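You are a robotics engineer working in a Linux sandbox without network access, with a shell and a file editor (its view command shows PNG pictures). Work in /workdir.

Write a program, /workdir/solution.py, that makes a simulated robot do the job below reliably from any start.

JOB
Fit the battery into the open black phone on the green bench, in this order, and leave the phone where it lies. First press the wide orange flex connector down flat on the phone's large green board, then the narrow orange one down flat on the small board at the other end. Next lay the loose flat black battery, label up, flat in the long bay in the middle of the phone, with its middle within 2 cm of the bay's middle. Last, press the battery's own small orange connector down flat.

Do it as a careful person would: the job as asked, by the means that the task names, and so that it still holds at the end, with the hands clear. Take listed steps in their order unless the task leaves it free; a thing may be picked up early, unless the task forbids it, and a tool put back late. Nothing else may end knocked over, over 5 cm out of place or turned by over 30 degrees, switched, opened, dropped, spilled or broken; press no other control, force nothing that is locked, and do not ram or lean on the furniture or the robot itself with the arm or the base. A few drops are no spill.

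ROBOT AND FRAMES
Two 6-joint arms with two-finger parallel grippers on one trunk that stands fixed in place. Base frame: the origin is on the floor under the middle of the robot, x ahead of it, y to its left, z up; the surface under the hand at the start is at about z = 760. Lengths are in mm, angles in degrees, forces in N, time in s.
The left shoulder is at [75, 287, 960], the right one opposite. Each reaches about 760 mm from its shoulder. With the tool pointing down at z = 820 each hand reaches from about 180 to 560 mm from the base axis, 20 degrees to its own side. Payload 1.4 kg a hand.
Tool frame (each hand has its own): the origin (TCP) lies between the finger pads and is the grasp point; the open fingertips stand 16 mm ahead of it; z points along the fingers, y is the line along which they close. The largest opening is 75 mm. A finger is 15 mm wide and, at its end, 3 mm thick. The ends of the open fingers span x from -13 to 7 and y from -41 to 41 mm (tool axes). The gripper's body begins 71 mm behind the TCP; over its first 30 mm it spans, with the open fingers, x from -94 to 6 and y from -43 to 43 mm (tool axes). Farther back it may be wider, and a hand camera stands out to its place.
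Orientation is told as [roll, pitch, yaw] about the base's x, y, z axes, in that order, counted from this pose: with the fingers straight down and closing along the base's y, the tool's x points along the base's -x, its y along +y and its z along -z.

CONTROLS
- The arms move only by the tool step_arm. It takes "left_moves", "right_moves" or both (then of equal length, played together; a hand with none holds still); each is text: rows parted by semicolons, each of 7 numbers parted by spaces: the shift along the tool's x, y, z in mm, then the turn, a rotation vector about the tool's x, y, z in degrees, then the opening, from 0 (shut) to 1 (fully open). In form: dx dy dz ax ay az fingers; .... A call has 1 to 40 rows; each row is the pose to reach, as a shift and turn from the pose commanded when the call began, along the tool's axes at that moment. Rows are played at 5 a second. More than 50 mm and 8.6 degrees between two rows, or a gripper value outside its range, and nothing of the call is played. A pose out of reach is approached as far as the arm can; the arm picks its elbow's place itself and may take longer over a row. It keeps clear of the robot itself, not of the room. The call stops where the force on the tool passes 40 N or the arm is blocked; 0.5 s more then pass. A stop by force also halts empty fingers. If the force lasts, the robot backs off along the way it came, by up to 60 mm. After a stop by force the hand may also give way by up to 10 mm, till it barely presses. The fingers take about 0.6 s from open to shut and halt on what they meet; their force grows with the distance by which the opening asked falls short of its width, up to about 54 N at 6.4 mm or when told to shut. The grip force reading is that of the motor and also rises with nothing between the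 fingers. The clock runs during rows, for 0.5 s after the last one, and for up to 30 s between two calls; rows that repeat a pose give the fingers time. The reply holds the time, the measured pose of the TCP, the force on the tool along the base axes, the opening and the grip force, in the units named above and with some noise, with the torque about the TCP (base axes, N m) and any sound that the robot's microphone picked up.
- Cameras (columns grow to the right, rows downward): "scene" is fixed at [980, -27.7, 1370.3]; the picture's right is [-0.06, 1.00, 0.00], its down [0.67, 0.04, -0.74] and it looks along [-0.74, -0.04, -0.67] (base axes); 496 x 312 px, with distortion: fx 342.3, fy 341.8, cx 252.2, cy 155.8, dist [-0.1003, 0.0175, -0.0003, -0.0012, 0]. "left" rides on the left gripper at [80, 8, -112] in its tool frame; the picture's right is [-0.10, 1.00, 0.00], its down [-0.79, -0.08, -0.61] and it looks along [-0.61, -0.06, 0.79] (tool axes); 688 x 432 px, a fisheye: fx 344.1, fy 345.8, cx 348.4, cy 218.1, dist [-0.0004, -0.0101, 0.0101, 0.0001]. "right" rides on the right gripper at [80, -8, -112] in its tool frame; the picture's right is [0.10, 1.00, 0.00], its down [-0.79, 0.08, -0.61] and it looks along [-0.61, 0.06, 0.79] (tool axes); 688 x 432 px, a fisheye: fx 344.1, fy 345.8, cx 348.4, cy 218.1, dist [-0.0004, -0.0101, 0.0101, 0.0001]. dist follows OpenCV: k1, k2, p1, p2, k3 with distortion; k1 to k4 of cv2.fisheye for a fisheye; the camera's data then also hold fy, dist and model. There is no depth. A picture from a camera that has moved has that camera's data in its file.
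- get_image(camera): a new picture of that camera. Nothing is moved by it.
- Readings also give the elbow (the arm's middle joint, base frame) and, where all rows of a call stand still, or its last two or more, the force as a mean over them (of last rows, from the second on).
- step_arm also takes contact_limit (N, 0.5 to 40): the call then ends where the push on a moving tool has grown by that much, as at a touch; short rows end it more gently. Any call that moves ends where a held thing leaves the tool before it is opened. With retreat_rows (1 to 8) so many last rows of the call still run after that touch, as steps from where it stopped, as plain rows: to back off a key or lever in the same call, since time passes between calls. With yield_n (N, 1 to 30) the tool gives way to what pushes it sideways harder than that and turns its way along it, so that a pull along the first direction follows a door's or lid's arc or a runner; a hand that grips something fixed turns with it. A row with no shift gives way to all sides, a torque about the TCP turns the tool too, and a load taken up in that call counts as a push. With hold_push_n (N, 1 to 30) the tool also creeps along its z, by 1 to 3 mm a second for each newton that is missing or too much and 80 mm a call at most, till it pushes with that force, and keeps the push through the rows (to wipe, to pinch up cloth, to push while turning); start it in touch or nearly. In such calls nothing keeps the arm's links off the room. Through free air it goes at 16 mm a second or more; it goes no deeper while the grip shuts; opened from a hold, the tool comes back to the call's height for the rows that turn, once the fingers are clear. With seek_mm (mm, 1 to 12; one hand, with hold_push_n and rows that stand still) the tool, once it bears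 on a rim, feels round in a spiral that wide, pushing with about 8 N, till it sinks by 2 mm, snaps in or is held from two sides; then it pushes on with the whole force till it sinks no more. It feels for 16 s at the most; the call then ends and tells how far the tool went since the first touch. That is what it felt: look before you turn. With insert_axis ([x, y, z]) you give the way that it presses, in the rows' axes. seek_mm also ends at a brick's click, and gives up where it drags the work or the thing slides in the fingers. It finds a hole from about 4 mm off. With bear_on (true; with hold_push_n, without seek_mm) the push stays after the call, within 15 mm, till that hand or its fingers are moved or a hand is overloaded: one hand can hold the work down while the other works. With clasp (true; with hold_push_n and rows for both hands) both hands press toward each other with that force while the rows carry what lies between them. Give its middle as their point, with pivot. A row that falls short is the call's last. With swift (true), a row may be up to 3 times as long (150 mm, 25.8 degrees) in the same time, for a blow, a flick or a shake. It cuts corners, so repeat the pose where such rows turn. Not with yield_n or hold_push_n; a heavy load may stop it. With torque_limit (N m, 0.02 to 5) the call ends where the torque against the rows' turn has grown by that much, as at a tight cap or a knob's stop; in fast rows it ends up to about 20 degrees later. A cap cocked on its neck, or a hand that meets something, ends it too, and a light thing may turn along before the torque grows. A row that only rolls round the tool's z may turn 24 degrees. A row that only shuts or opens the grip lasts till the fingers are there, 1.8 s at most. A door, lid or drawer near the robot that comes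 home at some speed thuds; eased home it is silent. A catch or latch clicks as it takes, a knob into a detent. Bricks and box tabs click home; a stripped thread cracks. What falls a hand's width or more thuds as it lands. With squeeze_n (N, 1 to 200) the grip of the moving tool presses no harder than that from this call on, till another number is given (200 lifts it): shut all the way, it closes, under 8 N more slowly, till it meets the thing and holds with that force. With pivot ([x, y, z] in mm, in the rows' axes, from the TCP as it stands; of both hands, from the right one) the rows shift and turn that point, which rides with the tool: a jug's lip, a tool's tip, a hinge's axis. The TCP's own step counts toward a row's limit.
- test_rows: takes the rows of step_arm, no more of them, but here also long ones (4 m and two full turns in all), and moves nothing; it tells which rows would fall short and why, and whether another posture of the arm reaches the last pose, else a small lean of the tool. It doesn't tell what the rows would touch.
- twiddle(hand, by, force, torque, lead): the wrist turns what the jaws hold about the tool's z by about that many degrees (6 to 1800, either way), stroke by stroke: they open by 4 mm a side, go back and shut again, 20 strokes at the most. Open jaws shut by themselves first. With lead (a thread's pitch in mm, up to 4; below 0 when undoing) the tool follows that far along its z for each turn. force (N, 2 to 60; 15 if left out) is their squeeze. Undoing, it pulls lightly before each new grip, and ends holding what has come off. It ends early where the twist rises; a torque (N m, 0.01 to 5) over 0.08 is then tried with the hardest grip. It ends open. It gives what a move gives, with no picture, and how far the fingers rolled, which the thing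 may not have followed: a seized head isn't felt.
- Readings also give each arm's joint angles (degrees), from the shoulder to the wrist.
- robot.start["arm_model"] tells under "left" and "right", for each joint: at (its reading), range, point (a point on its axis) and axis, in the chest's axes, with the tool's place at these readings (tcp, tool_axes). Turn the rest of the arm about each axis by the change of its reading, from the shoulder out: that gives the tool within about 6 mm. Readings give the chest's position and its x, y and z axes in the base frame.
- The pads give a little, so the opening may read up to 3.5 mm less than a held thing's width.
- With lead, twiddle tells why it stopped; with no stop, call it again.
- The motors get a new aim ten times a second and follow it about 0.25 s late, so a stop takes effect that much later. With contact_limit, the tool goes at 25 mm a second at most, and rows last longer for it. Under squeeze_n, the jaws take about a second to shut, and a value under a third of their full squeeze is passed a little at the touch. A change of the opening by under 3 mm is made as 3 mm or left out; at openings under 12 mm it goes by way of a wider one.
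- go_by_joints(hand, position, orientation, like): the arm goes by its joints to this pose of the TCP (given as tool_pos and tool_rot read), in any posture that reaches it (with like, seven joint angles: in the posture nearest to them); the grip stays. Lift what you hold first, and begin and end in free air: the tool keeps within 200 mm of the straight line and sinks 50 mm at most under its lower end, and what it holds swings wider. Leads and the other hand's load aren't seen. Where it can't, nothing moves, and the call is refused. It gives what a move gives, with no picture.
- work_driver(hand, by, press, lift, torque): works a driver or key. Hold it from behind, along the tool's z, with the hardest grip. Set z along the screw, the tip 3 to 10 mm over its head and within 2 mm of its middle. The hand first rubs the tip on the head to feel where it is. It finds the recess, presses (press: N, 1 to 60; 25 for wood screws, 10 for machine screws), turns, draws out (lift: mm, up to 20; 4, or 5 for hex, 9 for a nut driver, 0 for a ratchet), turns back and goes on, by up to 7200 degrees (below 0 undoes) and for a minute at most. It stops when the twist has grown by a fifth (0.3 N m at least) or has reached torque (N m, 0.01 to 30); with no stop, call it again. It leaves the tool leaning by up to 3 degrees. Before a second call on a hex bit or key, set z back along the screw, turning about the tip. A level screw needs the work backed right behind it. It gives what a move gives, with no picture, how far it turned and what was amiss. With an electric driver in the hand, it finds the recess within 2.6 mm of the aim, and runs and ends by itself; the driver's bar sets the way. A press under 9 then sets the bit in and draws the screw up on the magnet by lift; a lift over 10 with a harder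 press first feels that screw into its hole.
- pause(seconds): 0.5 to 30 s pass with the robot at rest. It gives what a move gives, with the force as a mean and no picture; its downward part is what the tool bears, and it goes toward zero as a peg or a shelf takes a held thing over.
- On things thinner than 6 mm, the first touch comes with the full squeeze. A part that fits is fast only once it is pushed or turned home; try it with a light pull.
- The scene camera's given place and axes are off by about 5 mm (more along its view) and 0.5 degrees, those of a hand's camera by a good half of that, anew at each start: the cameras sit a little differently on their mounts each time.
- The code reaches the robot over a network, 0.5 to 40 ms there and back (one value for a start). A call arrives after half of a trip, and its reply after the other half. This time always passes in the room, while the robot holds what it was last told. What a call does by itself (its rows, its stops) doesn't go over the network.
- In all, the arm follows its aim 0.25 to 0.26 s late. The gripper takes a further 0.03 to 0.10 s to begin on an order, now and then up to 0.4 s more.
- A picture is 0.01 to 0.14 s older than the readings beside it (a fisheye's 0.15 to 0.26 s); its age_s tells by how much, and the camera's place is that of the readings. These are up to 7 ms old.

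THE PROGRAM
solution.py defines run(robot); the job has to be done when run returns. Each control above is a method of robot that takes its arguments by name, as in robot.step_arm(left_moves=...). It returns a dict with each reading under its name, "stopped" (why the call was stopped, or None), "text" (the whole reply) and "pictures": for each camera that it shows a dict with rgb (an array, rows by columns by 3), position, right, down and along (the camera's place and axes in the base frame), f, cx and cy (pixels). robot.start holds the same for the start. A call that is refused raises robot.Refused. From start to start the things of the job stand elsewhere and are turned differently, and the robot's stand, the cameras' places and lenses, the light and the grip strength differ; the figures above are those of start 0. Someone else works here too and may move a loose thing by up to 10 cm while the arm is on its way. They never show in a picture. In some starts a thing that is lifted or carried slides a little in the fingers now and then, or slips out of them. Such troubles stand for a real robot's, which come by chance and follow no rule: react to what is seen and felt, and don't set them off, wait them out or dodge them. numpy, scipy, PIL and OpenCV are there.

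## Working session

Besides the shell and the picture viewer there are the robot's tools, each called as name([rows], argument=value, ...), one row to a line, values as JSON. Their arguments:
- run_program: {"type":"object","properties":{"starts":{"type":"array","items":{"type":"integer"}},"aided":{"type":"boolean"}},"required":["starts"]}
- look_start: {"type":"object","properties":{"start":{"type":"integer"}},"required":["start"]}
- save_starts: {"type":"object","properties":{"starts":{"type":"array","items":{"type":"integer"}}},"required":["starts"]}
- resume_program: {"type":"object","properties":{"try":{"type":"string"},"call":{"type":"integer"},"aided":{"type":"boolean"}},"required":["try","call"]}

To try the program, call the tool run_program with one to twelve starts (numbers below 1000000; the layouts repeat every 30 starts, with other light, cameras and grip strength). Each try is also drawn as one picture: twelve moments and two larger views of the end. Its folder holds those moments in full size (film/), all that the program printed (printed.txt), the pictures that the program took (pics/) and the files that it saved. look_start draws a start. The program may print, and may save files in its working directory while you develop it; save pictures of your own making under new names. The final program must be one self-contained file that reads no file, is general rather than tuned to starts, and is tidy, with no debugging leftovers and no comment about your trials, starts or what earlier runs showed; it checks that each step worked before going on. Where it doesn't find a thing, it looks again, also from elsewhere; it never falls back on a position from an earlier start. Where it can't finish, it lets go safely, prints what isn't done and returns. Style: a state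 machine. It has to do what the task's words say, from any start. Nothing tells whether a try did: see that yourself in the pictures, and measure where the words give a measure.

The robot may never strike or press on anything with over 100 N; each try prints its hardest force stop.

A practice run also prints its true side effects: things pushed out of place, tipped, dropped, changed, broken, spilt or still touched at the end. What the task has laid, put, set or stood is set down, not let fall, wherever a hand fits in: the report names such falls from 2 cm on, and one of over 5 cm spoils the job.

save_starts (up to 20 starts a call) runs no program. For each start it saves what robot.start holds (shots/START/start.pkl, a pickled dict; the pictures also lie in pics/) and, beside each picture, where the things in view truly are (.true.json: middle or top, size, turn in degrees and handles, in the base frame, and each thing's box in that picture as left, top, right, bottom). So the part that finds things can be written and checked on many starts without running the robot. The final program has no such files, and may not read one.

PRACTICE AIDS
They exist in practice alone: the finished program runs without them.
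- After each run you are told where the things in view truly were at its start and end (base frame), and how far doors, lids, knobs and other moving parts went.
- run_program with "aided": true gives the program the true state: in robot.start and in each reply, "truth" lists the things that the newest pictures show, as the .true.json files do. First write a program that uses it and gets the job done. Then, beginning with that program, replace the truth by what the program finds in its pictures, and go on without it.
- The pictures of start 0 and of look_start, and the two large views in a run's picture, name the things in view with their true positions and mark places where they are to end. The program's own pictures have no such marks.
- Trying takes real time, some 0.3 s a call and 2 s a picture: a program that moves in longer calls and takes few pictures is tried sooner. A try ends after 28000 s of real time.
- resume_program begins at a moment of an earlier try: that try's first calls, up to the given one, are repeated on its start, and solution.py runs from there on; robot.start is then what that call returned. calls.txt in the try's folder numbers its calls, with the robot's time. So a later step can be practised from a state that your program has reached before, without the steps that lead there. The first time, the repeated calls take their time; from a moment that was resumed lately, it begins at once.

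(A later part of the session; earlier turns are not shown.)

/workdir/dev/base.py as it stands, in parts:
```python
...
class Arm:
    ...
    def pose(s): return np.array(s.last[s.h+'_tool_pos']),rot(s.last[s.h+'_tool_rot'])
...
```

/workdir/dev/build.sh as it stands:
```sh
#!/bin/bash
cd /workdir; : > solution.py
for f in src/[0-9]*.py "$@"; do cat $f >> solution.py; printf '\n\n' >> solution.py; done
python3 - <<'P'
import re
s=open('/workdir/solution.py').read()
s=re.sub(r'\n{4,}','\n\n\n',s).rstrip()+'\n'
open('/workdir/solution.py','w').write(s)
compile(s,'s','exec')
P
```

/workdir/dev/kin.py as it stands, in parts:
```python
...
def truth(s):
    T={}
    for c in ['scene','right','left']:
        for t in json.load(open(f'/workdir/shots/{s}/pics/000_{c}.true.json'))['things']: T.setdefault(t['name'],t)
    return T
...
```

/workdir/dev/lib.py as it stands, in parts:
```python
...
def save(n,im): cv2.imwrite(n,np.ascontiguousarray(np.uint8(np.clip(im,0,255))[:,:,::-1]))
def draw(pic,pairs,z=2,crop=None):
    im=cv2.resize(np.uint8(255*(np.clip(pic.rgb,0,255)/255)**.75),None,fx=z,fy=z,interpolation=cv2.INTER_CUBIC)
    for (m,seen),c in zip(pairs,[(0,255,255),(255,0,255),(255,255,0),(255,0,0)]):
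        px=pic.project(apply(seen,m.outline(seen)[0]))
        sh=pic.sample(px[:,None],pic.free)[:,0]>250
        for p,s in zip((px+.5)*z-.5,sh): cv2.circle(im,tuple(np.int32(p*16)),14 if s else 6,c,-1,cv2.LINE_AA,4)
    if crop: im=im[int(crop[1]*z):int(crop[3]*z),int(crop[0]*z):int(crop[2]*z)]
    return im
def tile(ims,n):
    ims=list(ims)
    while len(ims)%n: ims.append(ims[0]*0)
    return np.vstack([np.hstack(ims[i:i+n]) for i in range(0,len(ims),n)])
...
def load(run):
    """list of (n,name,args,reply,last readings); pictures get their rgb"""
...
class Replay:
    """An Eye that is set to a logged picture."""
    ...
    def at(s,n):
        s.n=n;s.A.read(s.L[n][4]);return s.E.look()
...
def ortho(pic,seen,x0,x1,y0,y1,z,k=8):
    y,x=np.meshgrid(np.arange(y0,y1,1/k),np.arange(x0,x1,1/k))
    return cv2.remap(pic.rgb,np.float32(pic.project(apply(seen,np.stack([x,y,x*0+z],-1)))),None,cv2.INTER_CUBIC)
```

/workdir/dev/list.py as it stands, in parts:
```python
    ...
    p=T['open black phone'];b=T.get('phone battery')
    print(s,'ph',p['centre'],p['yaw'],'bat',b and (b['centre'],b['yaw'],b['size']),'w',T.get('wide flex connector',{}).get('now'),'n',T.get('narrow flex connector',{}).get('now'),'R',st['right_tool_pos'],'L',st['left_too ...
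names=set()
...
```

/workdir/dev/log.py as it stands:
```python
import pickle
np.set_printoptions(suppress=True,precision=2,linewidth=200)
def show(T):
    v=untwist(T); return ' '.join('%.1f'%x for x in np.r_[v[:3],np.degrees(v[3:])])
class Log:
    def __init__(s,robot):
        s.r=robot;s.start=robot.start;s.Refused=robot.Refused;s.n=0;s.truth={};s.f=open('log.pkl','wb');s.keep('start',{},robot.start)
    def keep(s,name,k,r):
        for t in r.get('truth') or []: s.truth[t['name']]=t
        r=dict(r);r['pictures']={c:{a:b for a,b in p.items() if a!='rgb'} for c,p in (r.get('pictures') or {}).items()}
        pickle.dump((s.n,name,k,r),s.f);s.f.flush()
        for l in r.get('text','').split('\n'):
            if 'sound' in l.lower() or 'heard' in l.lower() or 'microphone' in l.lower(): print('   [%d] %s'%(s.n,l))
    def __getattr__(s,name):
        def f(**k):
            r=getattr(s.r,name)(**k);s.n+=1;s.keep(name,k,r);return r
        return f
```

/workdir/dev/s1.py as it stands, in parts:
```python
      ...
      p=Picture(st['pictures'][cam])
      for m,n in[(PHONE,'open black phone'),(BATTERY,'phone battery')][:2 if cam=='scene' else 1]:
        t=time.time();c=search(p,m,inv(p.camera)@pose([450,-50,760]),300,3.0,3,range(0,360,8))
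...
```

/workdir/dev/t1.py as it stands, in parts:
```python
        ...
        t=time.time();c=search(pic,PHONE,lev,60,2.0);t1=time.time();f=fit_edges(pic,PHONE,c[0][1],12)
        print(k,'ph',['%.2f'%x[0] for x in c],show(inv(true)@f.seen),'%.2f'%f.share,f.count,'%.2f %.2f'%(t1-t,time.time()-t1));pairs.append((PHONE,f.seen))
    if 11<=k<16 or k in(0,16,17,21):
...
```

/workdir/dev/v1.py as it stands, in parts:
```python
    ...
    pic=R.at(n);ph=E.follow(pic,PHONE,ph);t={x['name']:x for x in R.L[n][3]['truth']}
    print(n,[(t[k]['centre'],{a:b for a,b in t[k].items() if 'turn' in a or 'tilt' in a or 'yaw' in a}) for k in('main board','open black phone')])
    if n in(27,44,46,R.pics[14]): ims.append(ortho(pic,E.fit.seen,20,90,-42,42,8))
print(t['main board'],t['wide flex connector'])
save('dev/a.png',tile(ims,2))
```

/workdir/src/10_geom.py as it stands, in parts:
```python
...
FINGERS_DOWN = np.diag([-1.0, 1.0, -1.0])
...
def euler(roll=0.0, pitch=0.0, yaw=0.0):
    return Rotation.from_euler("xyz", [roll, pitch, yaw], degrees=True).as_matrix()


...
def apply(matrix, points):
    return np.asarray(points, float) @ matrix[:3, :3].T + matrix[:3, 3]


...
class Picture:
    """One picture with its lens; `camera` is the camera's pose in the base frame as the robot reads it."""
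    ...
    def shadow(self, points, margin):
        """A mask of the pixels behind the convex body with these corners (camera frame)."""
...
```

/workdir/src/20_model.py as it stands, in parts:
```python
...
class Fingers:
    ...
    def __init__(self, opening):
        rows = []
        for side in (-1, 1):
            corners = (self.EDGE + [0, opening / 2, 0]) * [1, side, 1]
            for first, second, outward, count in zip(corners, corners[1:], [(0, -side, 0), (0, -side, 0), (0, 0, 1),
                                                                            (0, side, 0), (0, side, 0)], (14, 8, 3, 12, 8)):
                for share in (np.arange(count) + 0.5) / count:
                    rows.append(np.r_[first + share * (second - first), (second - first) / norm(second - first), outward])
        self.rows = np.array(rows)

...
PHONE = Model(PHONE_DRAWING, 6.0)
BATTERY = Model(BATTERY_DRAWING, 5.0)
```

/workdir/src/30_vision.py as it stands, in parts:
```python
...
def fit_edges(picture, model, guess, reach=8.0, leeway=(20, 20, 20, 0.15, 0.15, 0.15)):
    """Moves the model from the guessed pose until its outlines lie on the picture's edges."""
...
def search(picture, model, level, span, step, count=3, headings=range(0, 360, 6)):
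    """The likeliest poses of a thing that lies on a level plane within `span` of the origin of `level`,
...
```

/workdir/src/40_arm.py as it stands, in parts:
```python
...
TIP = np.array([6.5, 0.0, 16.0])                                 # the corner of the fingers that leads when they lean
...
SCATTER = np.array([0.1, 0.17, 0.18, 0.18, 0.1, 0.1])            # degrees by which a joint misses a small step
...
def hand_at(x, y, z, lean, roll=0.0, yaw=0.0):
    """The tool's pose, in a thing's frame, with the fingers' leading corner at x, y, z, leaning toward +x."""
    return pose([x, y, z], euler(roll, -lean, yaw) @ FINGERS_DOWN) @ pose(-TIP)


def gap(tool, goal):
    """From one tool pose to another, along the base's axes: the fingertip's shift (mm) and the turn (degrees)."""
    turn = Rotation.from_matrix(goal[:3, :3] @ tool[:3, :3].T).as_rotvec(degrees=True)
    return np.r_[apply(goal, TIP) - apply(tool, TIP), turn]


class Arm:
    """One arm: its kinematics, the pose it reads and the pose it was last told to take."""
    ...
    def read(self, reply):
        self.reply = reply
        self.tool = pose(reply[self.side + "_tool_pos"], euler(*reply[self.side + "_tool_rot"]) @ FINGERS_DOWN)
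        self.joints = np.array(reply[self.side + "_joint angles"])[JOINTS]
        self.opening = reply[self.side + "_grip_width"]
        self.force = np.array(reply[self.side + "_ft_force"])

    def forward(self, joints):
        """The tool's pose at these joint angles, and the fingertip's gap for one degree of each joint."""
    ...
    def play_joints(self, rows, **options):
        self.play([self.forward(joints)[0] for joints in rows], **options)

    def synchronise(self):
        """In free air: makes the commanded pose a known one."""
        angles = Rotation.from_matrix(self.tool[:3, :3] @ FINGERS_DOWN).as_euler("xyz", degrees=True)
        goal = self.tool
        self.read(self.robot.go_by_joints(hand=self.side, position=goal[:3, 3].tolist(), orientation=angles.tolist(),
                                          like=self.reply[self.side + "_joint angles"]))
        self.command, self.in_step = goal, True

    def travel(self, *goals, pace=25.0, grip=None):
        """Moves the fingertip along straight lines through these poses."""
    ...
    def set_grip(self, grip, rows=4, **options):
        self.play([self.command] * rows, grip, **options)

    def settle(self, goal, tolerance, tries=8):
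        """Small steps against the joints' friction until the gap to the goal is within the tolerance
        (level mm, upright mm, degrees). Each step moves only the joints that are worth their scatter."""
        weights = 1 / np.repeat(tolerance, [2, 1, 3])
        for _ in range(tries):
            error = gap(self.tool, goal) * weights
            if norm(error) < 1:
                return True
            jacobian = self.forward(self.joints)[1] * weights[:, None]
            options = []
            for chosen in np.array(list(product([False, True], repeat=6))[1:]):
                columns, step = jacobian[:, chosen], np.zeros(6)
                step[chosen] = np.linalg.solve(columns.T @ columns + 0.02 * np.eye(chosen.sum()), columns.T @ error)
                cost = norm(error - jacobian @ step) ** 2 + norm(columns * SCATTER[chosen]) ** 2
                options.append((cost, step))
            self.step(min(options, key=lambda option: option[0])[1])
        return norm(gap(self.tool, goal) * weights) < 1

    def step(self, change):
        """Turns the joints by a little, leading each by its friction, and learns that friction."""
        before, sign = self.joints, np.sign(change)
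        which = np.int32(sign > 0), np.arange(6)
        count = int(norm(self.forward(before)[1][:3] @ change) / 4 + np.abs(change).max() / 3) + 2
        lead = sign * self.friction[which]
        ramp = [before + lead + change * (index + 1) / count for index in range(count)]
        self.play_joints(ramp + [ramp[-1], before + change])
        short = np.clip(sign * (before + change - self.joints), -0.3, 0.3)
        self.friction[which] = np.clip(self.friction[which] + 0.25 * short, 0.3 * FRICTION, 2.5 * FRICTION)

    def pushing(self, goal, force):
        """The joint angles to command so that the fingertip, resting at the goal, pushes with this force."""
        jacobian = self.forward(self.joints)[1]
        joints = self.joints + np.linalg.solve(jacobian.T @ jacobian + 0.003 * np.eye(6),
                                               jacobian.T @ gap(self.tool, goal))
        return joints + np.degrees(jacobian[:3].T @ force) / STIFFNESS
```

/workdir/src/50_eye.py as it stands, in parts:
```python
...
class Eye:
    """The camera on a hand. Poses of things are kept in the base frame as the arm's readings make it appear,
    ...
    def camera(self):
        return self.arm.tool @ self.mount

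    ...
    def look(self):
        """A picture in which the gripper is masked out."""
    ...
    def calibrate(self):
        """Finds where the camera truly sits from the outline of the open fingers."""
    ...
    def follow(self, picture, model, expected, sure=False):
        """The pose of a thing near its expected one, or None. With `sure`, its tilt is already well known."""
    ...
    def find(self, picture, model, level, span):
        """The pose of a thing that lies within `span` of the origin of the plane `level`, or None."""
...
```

```bash
cd /workdir; python3 - <<'E'
import re
s=open('src/40_arm.py').read()
a=s.index('    def settle(');b=s.index('    def step(')
s=s[:a]+'''    def settle(self, goal, tolerance, tries=6):
        """Small steps against the joints' friction until the gap to the goal is within the tolerance
        (level mm, upright mm, degrees). Each step moves only the joints that are worth their scatter."""
        weights = 1 / np.repeat(tolerance, [2, 1, 3])
        for _ in range(tries):
            error = gap(self.tool, goal) * weights
            jacobian = self.forward(self.joints)[1] * weights[:, None]
            options = []
            for chosen in np.array(list(product([False, True], repeat=6))[1:]):
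                columns, change = jacobian[:, chosen], np.zeros(6)
                change[chosen] = np.linalg.solve(columns.T @ columns + 0.02 * np.eye(chosen.sum()), columns.T @ error)
                options.append((norm(error - jacobian @ change) ** 2 + norm(columns * SCATTER[chosen]) ** 2, change))
            cost, change = min(options, key=lambda option: option[0])
            if norm(error) < 0.8 or cost > 0.9 * norm(error) ** 2:
                return
            self.step(change)

'''+s[b:]
open('src/40_arm.py','w').write(s)
s=open('src/20_model.py').read()
s=s.replace("[0, opening / 2, 0]","[0, opening / 2 + 0.85, 0]")
open('src/20_model.py','w').write(s)
E
cat > dev/x3.py <<'E'
def run(robot):
    robot=Log(robot)
    A=Arm(robot,'right');B=Arm(robot,'left');E=Eye(A)
    B.travel(pose([250,300,1000],FINGERS_DOWN))
    p=Picture(robot.start['pictures']['scene']);ph=p.camera@search(p,PHONE,inv(p.camera)@pose([450,-50,760]),300,3.0,1,range(0,360,8))[0][1]
    up=A.command.copy();up[2,3]=max(up[2,3],990)
    A.travel(up,ph@hand_at(-100,-140,200,5),ph@hand_at(-100,-140,70,5));A.synchronise()
    m0=E.mount;print(E.calibrate(),show(inv(m0)@E.mount))
    A.travel(ph@hand_at(-50,0,90,10));W={PHONE:E.find(E.look(),PHONE,ph,60)}
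    def tr(*names):
        return ' '.join(str(robot.truth[n].get('now',(robot.truth[n]['centre'],robot.truth[n].get('yaw'),robot.truth[n].get('tilt')))) for n in names)
    def see(m,sure=False):
        W[m]=E.follow(E.look(),m,W[m],sure);return apply(inv(W[m])@A.tool,TIP)
    def approach(m,place,tol,n=4):
        for k in range(n):
            n0=robot.n;A.settle(W[m]@place,tol);see(m,k>0);g=gap(A.tool,W[m]@place)
            print(' ',robot.n,robot.n-n0-1,g,'%.2f'%E.fit.share,E.fit.count)
            if norm(g/np.repeat(tol,[2,1,3]))<1.5: break
    def press(m,u,v,z,lean,forces,h=10):
        A.travel(W[m]@hand_at(u,v,z+35,lean),grip=0.0);see(m)
        A.travel(W[m]@hand_at(u,v,z+h+8,lean));approach(m,hand_at(u,v,z+h,lean),(.8,2,1.5))
        goal=W[m]@hand_at(u,v,z-1,lean);A.settle(goal,(1,1.5,1.5),2);dn=-W[m][:3,2]
        for F in forces:
            A.play_joints([A.pushing(goal,F*dn)]*3);print(F,robot.n,see(m,True),A.force)
        return goal,dn,F
    def lift(m,u,v,z,lean,goal,dn,F):
        A.play_joints([A.pushing(goal,f*F*dn) for f in(.7,.4,.15,0)]);A.travel(W[m]@hand_at(u,v,z+35,lean));see(m)
    for name,u,v,z,lean,Fs in[('wide flex connector',38.5,-1.4,8.5,20,[2,6,10]),('narrow flex connector',-66.5,-10,8.5,15,[2,6,10]),('open black phone',-32,3,5,20,[2,5])]:
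        r=press(PHONE,u,v,z,lean,Fs);lift(PHONE,u,v,z,lean,*r);print(name,tr(name,'main board','open black phone'))
    A.travel(W[PHONE]@hand_at(110,10,70,30),grip=1.0);W[BATTERY]=E.find(E.look(),BATTERY,W[PHONE]@pose([160,0,0]),110);print('battery',show(inv(W[PHONE])@W[BATTERY]),E.fit.share,E.fit.count)
    lean=30
    goal,dn,F=press(BATTERY,-5,0,5,lean,[2,4]);b0=W[BATTERY];print(tr('phone battery'))
    for k in range(1,4):
        A.play_joints([A.pushing(pose(b0[:3,:3]@[0,5*(k-1)+i,0])@goal,F*dn) for i in(1.7,3.3,5,5)]);print('drag',see(BATTERY),show(inv(b0)@W[BATTERY]),A.force,tr('phone battery'))
    lift(BATTERY,-5,0,5,lean,A.tool,dn,F)
    A.travel(W[BATTERY]@hand_at(-4,0,25,lean),grip=1.0);approach(BATTERY,hand_at(-4,0,12,lean),(1,2,1));approach(BATTERY,hand_at(-4,0,1.5,lean),(1.2,1,1),2)
    A.set_grip(0,8,squeeze_n=25);print('grip',A.opening,A.reply['right_gripper_force'],see(BATTERY,True),show(inv(A.tool)@W[BATTERY]))
    held=inv(A.tool)@W[BATTERY]
    def both(sure=False):
        nonlocal held
        pic=E.look();b=E.follow(pic,BATTERY,A.tool@held,True);sb=E.fit.share;held=inv(A.tool)@b
        pic.free&=~pic.shadow(apply(E.fit.seen,[(x,y,z) for x in(-43,44) for y in(-32,32) for z in(0,5)]),2)
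        W[PHONE]=E.follow(pic,PHONE,W[PHONE],sure);print('  both',robot.n,show(held),'|',show(inv(W[PHONE])@b),'%.2f %.2f'%(sb,E.fit.share),E.fit.count)
    A.travel(pose([0,0,35])@A.command,pace=10);held=inv(A.tool)@E.follow(E.look(),BATTERY,A.tool@held);print(show(held),tr('phone battery'))
    A.travel(W[PHONE]@pose([-14.3,0,32])@inv(held),pace=15);both()
    for z in(18,14,14,10,8):
        A.settle(W[PHONE]@pose([-14.3,0,z])@inv(held),(.7,1.5,.8),4 if z>12 else 2);both(True)
    A.set_grip(.93,4);both(True);print(tr('phone battery','open black phone'));b=A.tool@held
    A.travel(pose([0,0,40])@A.command,pace=10);held=inv(A.tool)@b;both()
    A.travel(W[PHONE]@hand_at(40,-22,50,15),grip=0);held=inv(A.tool)@b;both()
E
dev/build.sh dev/log.py dev/x3.py
```

```text
(no output)
```

run_program(starts=[7], aided=true)

```text
start 7: the program crashed; ended at 75 s after 73 calls; force stops 0; side effects: none; picture: runs/012_start7/film.png
truly, at the start (base frame, mm): wide flex connector middle [465.0, -1.0, 770.0], turned to 24.1 degrees (shut 0.0, open 100.0); narrow flex connector middle [397.0, -78.0, 770.0], turned to 22.0 degrees (shut 0.0, open 100.0); phone battery middle [531.0, 91.0, 762.0], turned -135.0 degrees; open black phone middle [437.0, -25.0, 766.0], turned -136.0 degrees; antenna lead middle [251.0, -122.0, 761.0]; USB plug middle [446.0, 293.0, 745.0], turned -47.0 degrees; charging board middle [382.0, -70.0, 767.0], turned -136.0 degrees; main board middle [478.0, 14.0, 768.0], turned -138.0 degrees; packed screen guard middle [440.0, -23.0, 761.0], turned -136.0 degrees; phone charger middle [478.0, 323.0, 745.0], turned -47.0 degrees; front camera module middle [402.0, -118.0, 762.0], turned -135.0 degrees; insulating tape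 roll middle [341.0, -226.0, 768.0], turned -135.0 degrees; screw tray middle [268.0, -274.0, 769.0], turned -135.0 degrees; charger socket switch middle [450.0, 372.0, 739.0], turned to 11.0 degrees (shut -11.0, open 11.0); station power switch middle [591.0, -26.0, 859.0], turned to -11.0 degrees (shut -11.0, open 11.0); pry stick middle [344.0, -261.0, 762.0], turned -29.0 degrees
truly, at the end (base frame, mm): wide flex connector middle [466.0, 0.0, 769.0], turned to 11.6 degrees (shut 0.0, open 100.0); narrow flex connector middle [397.0, -78.0, 768.0], turned to 1.5 degrees (shut 0.0, open 100.0); phone battery middle [531.0, 91.0, 762.0], turned -135.0 degrees; open black phone middle [438.0, -25.0, 766.0], turned -136.0 degrees; battery connector middle [581.0, 109.0, 769.0], turned to 55.0 degrees (shut 0.0, open 100.0); main board middle [478.0, 14.0, 768.0], turned -139.0 degrees; heat dial middle [619.0, 14.0, 800.0], turned to 135.0 degrees (shut 0.0, open 270.0); air dial middle [584.0, -21.0, 800.0], turned to 135.0 degrees (shut 0.0, open 270.0); station power switch middle [591.0, -26.0, 859.0], turned to -11.0 degrees (shut -11.0, open 11.0); packed screen guard middle [440.0, -23.0, 761.0], turned -137.0 degrees; charging board middle [382.0, -70.0, 767.0], turned -136.0 degrees; USB plug middle [446.0, 293.0, 745.0], turned -47.0 degrees; front camera module middle [402.0, -118.0, 762.0], turned -135.0 degrees; hot air station middle [723.0, -70.0, 844.0], turned -135.0 degrees; phone charger middle [478.0, 323.0, 745.0], turned -47.0 degrees; air hose middle [776.0, 56.0, 693.0]
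truly, parts that move: wide flex connector turns from 0 (shut) to 100 (open) degrees: 24.1 at the start, 2 to 24.1 on the way, 11.6 at the end; narrow flex connector turns from 0 (shut) to 100 (open) degrees: 22 at the start, 0.3 to 22 on the way, 1.5 at the end; charger socket switch turns from -11 (shut) to 11 (open) degrees: 11 at the start, 11 to 11 on the way, 11 at the end; station power switch turns from -11 (shut) to 11 (open) degrees: -11 at the start, -11 to -11 on the way, -11 at the end; spare socket switch turns from -11 (shut) to 11 (open) degrees: -11 at the start, -11 to -11 on the way, -11 at the end; tweezer arm turns from 0 (shut) to 4 (open) degrees: -0 at the start, -0 to -0 on the way, -0 at the end; air dial turns from 0 (shut) to 270 (open) degrees: 135 at the start, 135 to 135 on the way, 135 at the end; heat dial turns from 0 (shut) to 270 (open) degrees: 135 at the start, 135 to 135 on the way, 135 at the end
, 766.0], -136.0, 0)
  34 3 [ 1.44  2.46 -0.46  1.91  0.39 -0.18] 0.84 216
  37 2 [-0.19  0.22 -0.7   0.6   0.28  0.23] 0.83 224
2 40 [-67.02 -10.22   8.98] [2.6 2.3 3.6]
6 42 [-67.05 -10.24   8.78] [1.9 0.7 7. ]
   [44] heard: thud
10 44 [-67.1  -10.22   8.6 ] [0.7 1.  9.7]
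narrow flex connector 1.3 ([478.0, 14.0, 768.0], -139.0, 0) ([438.0, -25.0, 766.0], -136.0, 0)
  54 2 [ 0.87  1.1   0.81 -0.13 -0.87  0.25] 0.90 365
  56 1 [-0.93 -0.62  0.54 -0.49 -0.52  0.51] 0.90 374
  60 3 [ 0.49 -0.6   1.23 -0.59 -0.81  0.05] 0.90 371
2 63 [-31.79   2.75   5.33] [2.9 0.8 3.5]
5 65 [-31.75   2.73   5.27] [2.8 1.6 5.6]
open black phone ([438.0, -25.0, 766.0], -136.0, 0) ([478.0, 14.0, 768.0], -139.0, 0) ([438.0, -25.0, 766.0], -136.0, 0)
battery 149.6 14.4 5.0 -0.4 -0.7 1.0 0.9570552147239264 156
Traceback (most recent call last):
ValueError: not enough values to unpack (expected 2, got 0)

During handling of the above exception, another exception occurred:

Traceback (most recent call last):
  File "solution.py", line 593, in run
    goal,dn,F=press(BATTERY,-5,0,5,lean,[2,4]);b0=W[BATTERY];print(tr('phone battery'))
              ~~~~~^^^^^^^^^^^^^^^^^^^^^^^^^^^
  File "solution.py", line 581, in press
    A.travel(W[m]@hand_at(u,v,z+35,lean),grip=0.0);see(m)
                                                   ~~~^^^
  File "solution.py", line 574, in see
    W[m]=E.follow(E.look(),m,W[m],sure);return apply(inv(W[m])@A.tool,TIP)
                                                     ~~~^^^^^^
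numpy.linalg.LinAlgError: 0-dimensional array given. Array must be at least two-dimensional
```

```bash
cd /workdir; head -9 runs/012_start7/printed.txt; cat > dev/tl.py <<'E'
exec(open('dev/lib.py').read())
L=load(sys.argv[1]);a,b=(int(sys.argv[2]),int(sys.argv[3])) if len(sys.argv)>2 else(0,9999);prev=None
for n,name,k,r,last in L:
    t={x['name']:x for x in r.get('truth') or []}
    if name=='get_image' and a<=n<=b:
        g=lambda k:(t[k].get('now') if 'now' in t[k] else [int(v) for v in t[k]['centre']]+[t[k].get('yaw'),t[k].get('tilt')]) if k in t else '-'
        s=' '.join(str(g(k)) for k in['wide flex connector','narrow flex connector','battery connector','main board','open black phone','phone battery'])
        if s!=prev: print(n,s)
        prev=s
E
python3 dev/tl.py 012; cat > dev/v3.py <<'E'
exec(open('dev/lib.py').read())
R=Replay(sys.argv[1]);ims=[]
for n in map(int,sys.argv[2:]):
    pic=R.at(n);im=pic.rgb.copy();im[cv2.morphologyEx(pic.free,cv2.MORPH_GRADIENT,np.ones((2,2),np.uint8))>0]=(255,0,255);ims.append(im)
save('dev/a.png',tile(ims,2))
E
python3 dev/v3.py 012 71 73
```

```text
True -0.2 -0.9 7.4 -0.3 -0.2 0.1
  14 4 [ 1.93 -0.69  2.72 -0.77 -0.82  0.41] 0.87 357
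  16 1 [ 0.69 -0.23  0.62 -0.74 -0.33  0.09] 0.87 360
2 19 [39.94 -1.93  9.82] [1.9 1.7 1.9]
6 21 [40.1  -1.92  8.79] [-1.  -1.3  5.1]
10 23 [40.08 -1.91  8.67] [-3.1 -1.6  8.8]
wide flex connector 11.6 ([478.0, 14.0, 768.0], -139.0, 0) ([438.0, -25.0, 766.0], -136.0, 0)
  34 3 [ 1.44  2.46 -0.46  1.91  0.39 -0.18] 0.84 216
  37 2 [-0.19  0.22 -0.7   0.6   0.28  0.23] 0.83 224
4 24.1 22.0 - [478, 14, 768, -138.0, 0] [437, -25, 766, -136.0, 0] [531, 91, 762, -135.0, 0]
20 8.8 22.0 - [478, 14, 768, -139.0, 1] [438, -25, 766, -136.0, 0] [531, 91, 762, -135.0, 0]
22 2.2 22.0 - [478, 14, 768, -139.0, 3] [438, -25, 766, -136.0, 0] [531, 91, 762, -135.0, 0]
24 2.0 22.0 - [478, 14, 768, -139.0, 3] [438, -25, 765, -136.0, 0] [531, 91, 762, -135.0, 0]
27 11.6 22.0 - [478, 14, 768, -139.0, 0] [438, -25, 766, -136.0, 0] [531, 91, 762, -135.0, 0]
41 11.6 1.3 - [478, 14, 768, -139.0, 0] [438, -25, 766, -136.0, 0] [531, 91, 762, -135.0, 0]
43 11.6 0.9 - [478, 14, 768, -139.0, 0] [438, -25, 765, -136.0, 0] [531, 91, 762, -135.0, 0]
45 11.6 0.3 - [478, 14, 768, -139.0, 0] [438, -25, 765, -136.0, 0] [531, 91, 762, -135.0, 0]
48 11.6 1.3 - [478, 14, 768, -139.0, 0] [438, -25, 766, -136.0, 0] [531, 91, 762, -135.0, 0]
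64 11.6 1.4 - [478, 14, 768, -139.0, 0] [438, -25, 765, -136.0, 0] [531, 91, 762, -135.0, 0]
69 11.6 1.5 - [478, 14, 768, -139.0, 0] [438, -25, 766, -136.0, 0] [531, 91, 762, -135.0, 0]
71 11.6 1.5 55.0 [478, 14, 768, -139.0, 0] [438, -25, 766, -136.0, 0] [531, 91, 762, -135.0, 0]
```

View /workdir/dev/a.png

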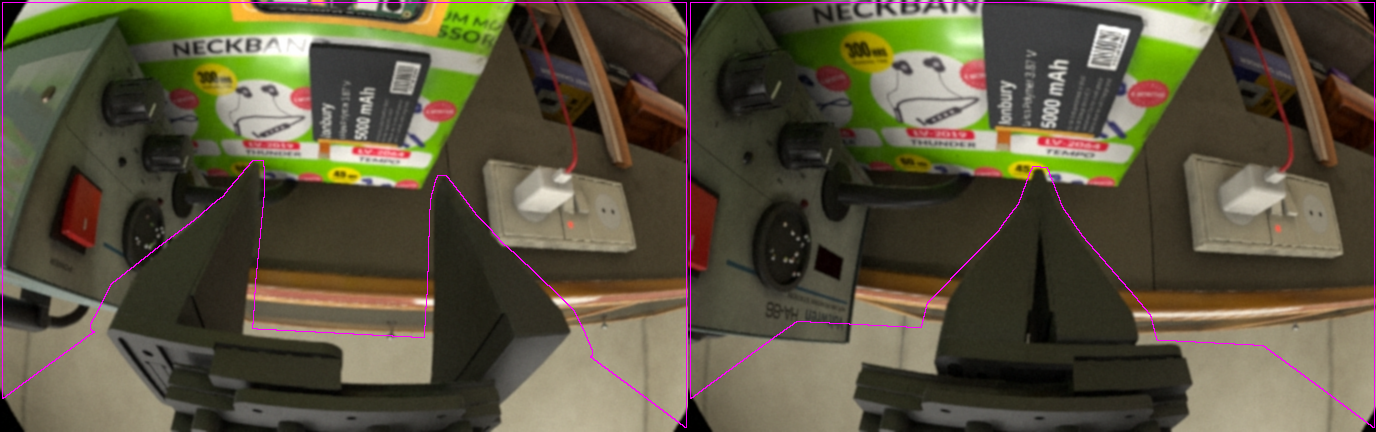

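```bash
cd /workdir; cat > dev/v4.py <<'E'
exec(open('dev/lib.py').read())
R=Replay('012');E=R.E;print([k for k in R.L[44][3]],R.L[44][3].get('heard'))
pic=R.at(71);lev=pose([438,-30,755],euler(yaw=45))@pose([160,0,0]);b=E.find(pic,BATTERY,lev,110);print(show(b),E.fit.share,E.fit.spread);ims=[draw(pic,[(BATTERY,E.fit.seen)],2.5,(260,0,500,200))]
pic=R.at(73);g=inv(E.camera())@b;f=fit_edges(pic,BATTERY,g,10);print(show(E.camera()@f.seen),f.share,f.count)
b2=E.find(pic,BATTERY,b,40);print(show(b2),E.fit.share,E.fit.count,E.fit.spread);ims+=[draw(pic,[(BATTERY,E.fit.seen),(BATTERY,g)],2.5,(260,0,500,200))]
save('dev/a.png',tile(ims,2))
E
python3 dev/v4.py
```

```text
['stopped', 'text', 'clock', 'left_tool_pos', 'left_tool_rot', 'left_ft_force', 'left_mean force', 'left_torque', 'left_grip_width', 'left_gripper_force', 'left_joint angles', 'left_elbow', 'right_tool_pos', 'right_tool_rot', 'right_ft_force', 'right_mean force', 'right_torque', 'right_grip_width', 'right_gripper_force', 'right_joint angles', 'right_elbow', "right joints allow a turn about the tool's z of", 'chest position', 'chest axes', 'heard', 'truth', 'pictures'] thud
532.89  87.00 752.63  -1.87   1.59  46.66 0.9570552147239264 [0.21 0.05 0.19 0.   0.   0.  ]
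536.57  93.55 746.34 -15.40  -2.82  46.58 0.43558282208588955 71
522.05  77.31 742.12  -2.33   3.45  46.67 0.9536423841059603 144 [0.13 0.04 0.12 0.   0.   0.  ]
```

View /workdir/dev/a.png

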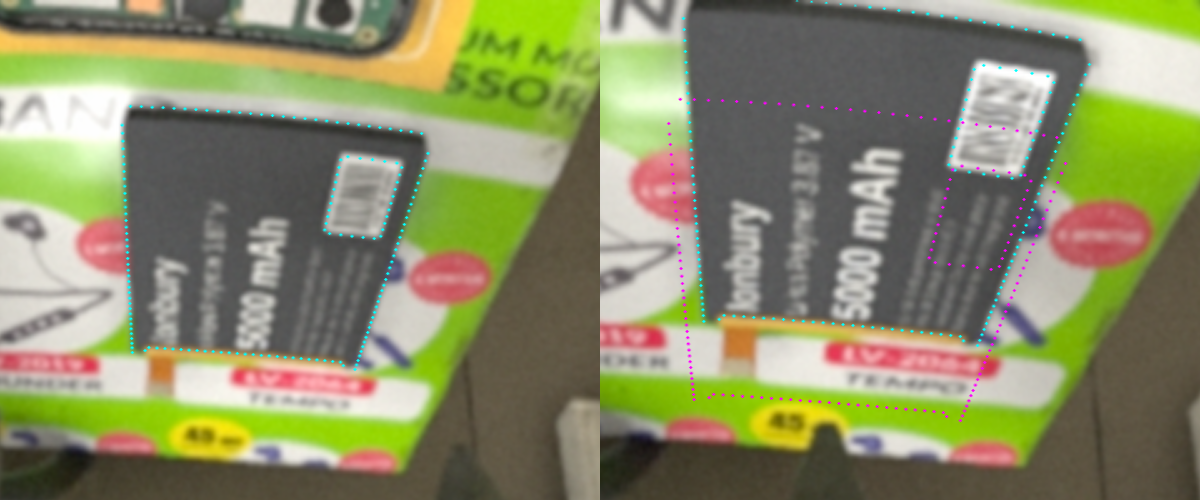

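```bash
cd /workdir; cat > dev/v5.py <<'E'
exec(open('dev/lib.py').read())
R=Replay('012');E=R.E
for n in(69,71,73):
    pic=R.at(n);r=R.L[n][4];print(n,R.A.joints,R.A.tool[:3,3],show(inv(R.A.tool)@pic.camera),R.L[n][3]['pictures']['right'].get('age_s'),r['clock'],r["right_ft_force"])
print(R.L[72][2],R.L[72][3]['text'][-300:])
E
python3 dev/v5.py
```

```text
69 [ 35.2  38.8  92.8  32.3  87.6 -10. ] [414.8 -50.8 804.9]  79.49  -7.77 -111.84 -30.60 -27.83  81.06 0.192 70.6 [0.9, 0.1, -2.9]
71 [38.1 60.7 45.8 45.8 87.5 -7. ] [511.3  56.5 843.7]  79.73  -7.84 -111.41 -30.65 -27.86  81.03 0.186 72.7 [-4.3, -3.6, 0.0]
73 [38.8 80.2 14.9 57.7 87.5 -7.1] [526.8  78.1 809.8]  79.58  -7.77 -111.28 -30.65 -27.75  81.02 0.181 74.5 [1.3, 0.5, -1.7]
{'right_moves': '-8.430 2.363 19.341 -0.068 -0.337 -0.567 0.000; -16.860 4.726 38.683 -0.136 -0.674 -1.133 0.000; -16.860 4.726 38.683 -0.136 -0.674 -1.133 0.000'} 9, 1005.0]
right hand out of reach, approached as far as the arm can: row 2 (row 2: the arm is stretched; short by 5.0 mm and 0.0 degrees)
right joints allow a turn about the tool's z of: [30.0, -20.0]
chest position: [0.0, -0.0, 960.0]
chest axes: [[1.0, 0.0, 0.0], [0.0, 1.0, 0.0], [0.0, 0.0, 1.0]]
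```

```bash
cd /workdir; ls runs/012_start7/film runs/006_start14/film; python3 -c "
import cv2;print(cv2.imread('runs/006_start14/film.png').shape)"
```

```text
runs/006_start14/film:
00_0s.png
01_0s.png
02_6s.png
03_6s.png
04_6s.png
05_13s.png
06_13s.png
07_19s.png
08_19s.png
09_19s.png
10_23s.png
11_23s.png

runs/012_start7/film:
00_0s.png
01_7s.png
02_18s.png
03_25s.png
04_30s.png
05_36s.png
06_47s.png
07_52s.png
08_58s.png
09_64s.png
10_75s.png
11_75s.png
(1000, 1280, 3)
```

View /workdir/runs/006_start14/film.png

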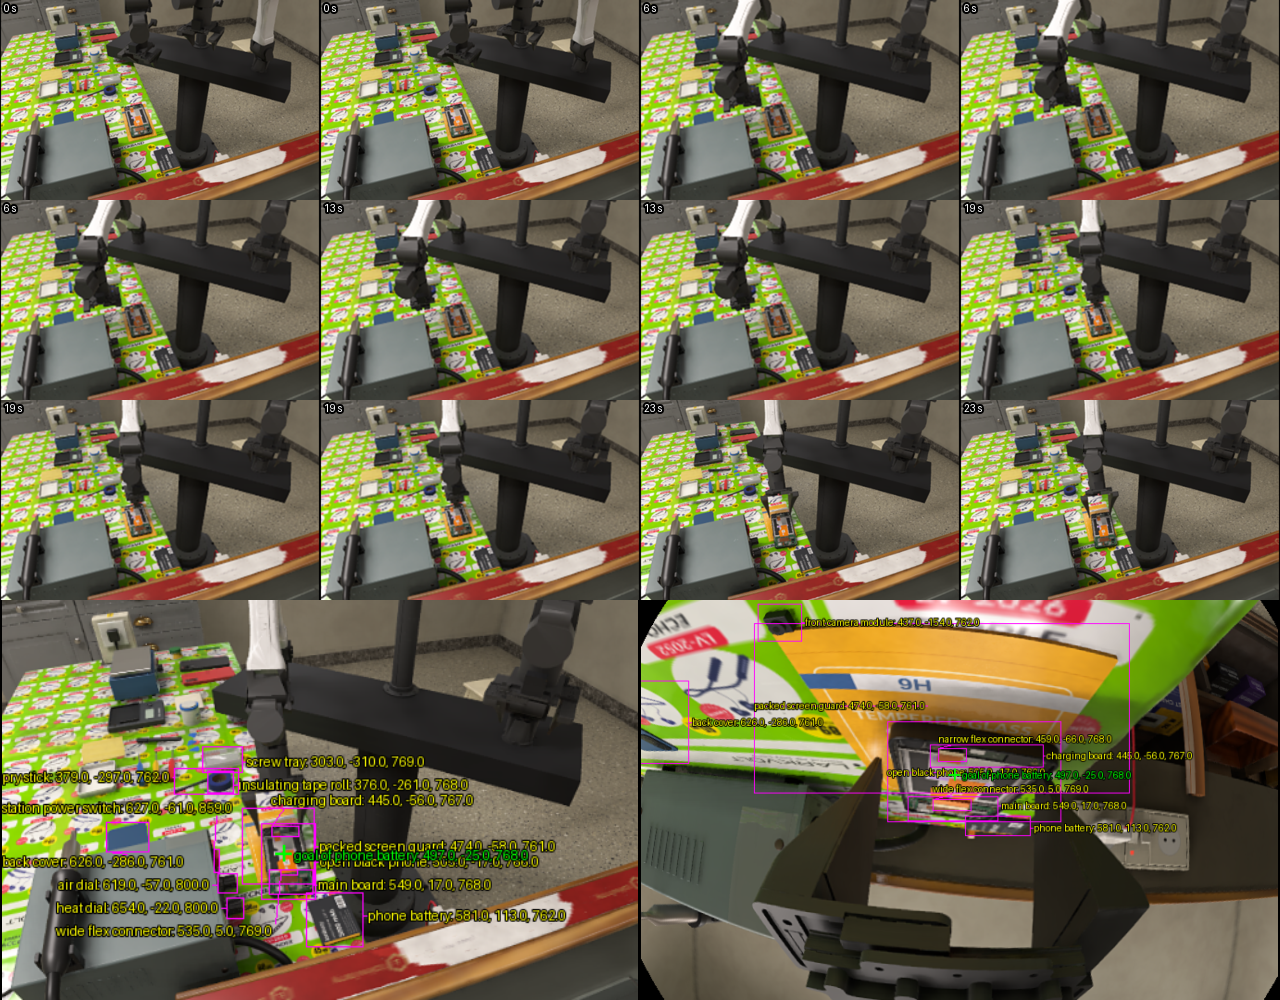

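```bash
cd /workdir; cat > dev/v1.py <<'E'
exec(open('dev/lib.py').read())
def flap(pic,seen,hinge,ang,x0,x1,y0,y1,k=12):
    F=seen@hinge@pose(rotation=euler(pitch=-ang));im=ortho(pic,F,x0,x1,y0,y1,1.2,k)
    for x in range(0,int(x1),5): cv2.line(im,(0,int((x-x0)*k)),(14,int((x-x0)*k)),(255,0,255),1)
    for y in range(-20,21,5): cv2.line(im,(int((y-y0)*k),0),(int((y-y0)*k),14),(255,0,255),1)
    return im
W=pose([30.7,0,7]);N=pose([-59.7,-10,7],euler(yaw=180));ims=[]
for run,items in[('011',[(8,W,24.1),(49,W,1.3),(51,N,22),(80,N,1.3)]),('012',[(27,W,11.6)])]:
    R=Replay(run);E=R.E;ph=pose([438,-30,755],euler(yaw=45))
    for n,H,a in items:
        pic=R.at(n);p=E.find(pic,PHONE,ph,40);ims.append(flap(pic,E.fit.seen,H,a,-5,20,-20,20))
pic=R.at(73);E.find(pic,BATTERY,pose([522,77,742],euler(yaw=45)),40);ims.append(flap(pic,E.fit.seen,pose([43,-22.1,2.3]),55,-5,20,-20,20))
save('dev/a.png',tile(ims,3))
E
python3 dev/v1.py
```

```text
(no output)
```

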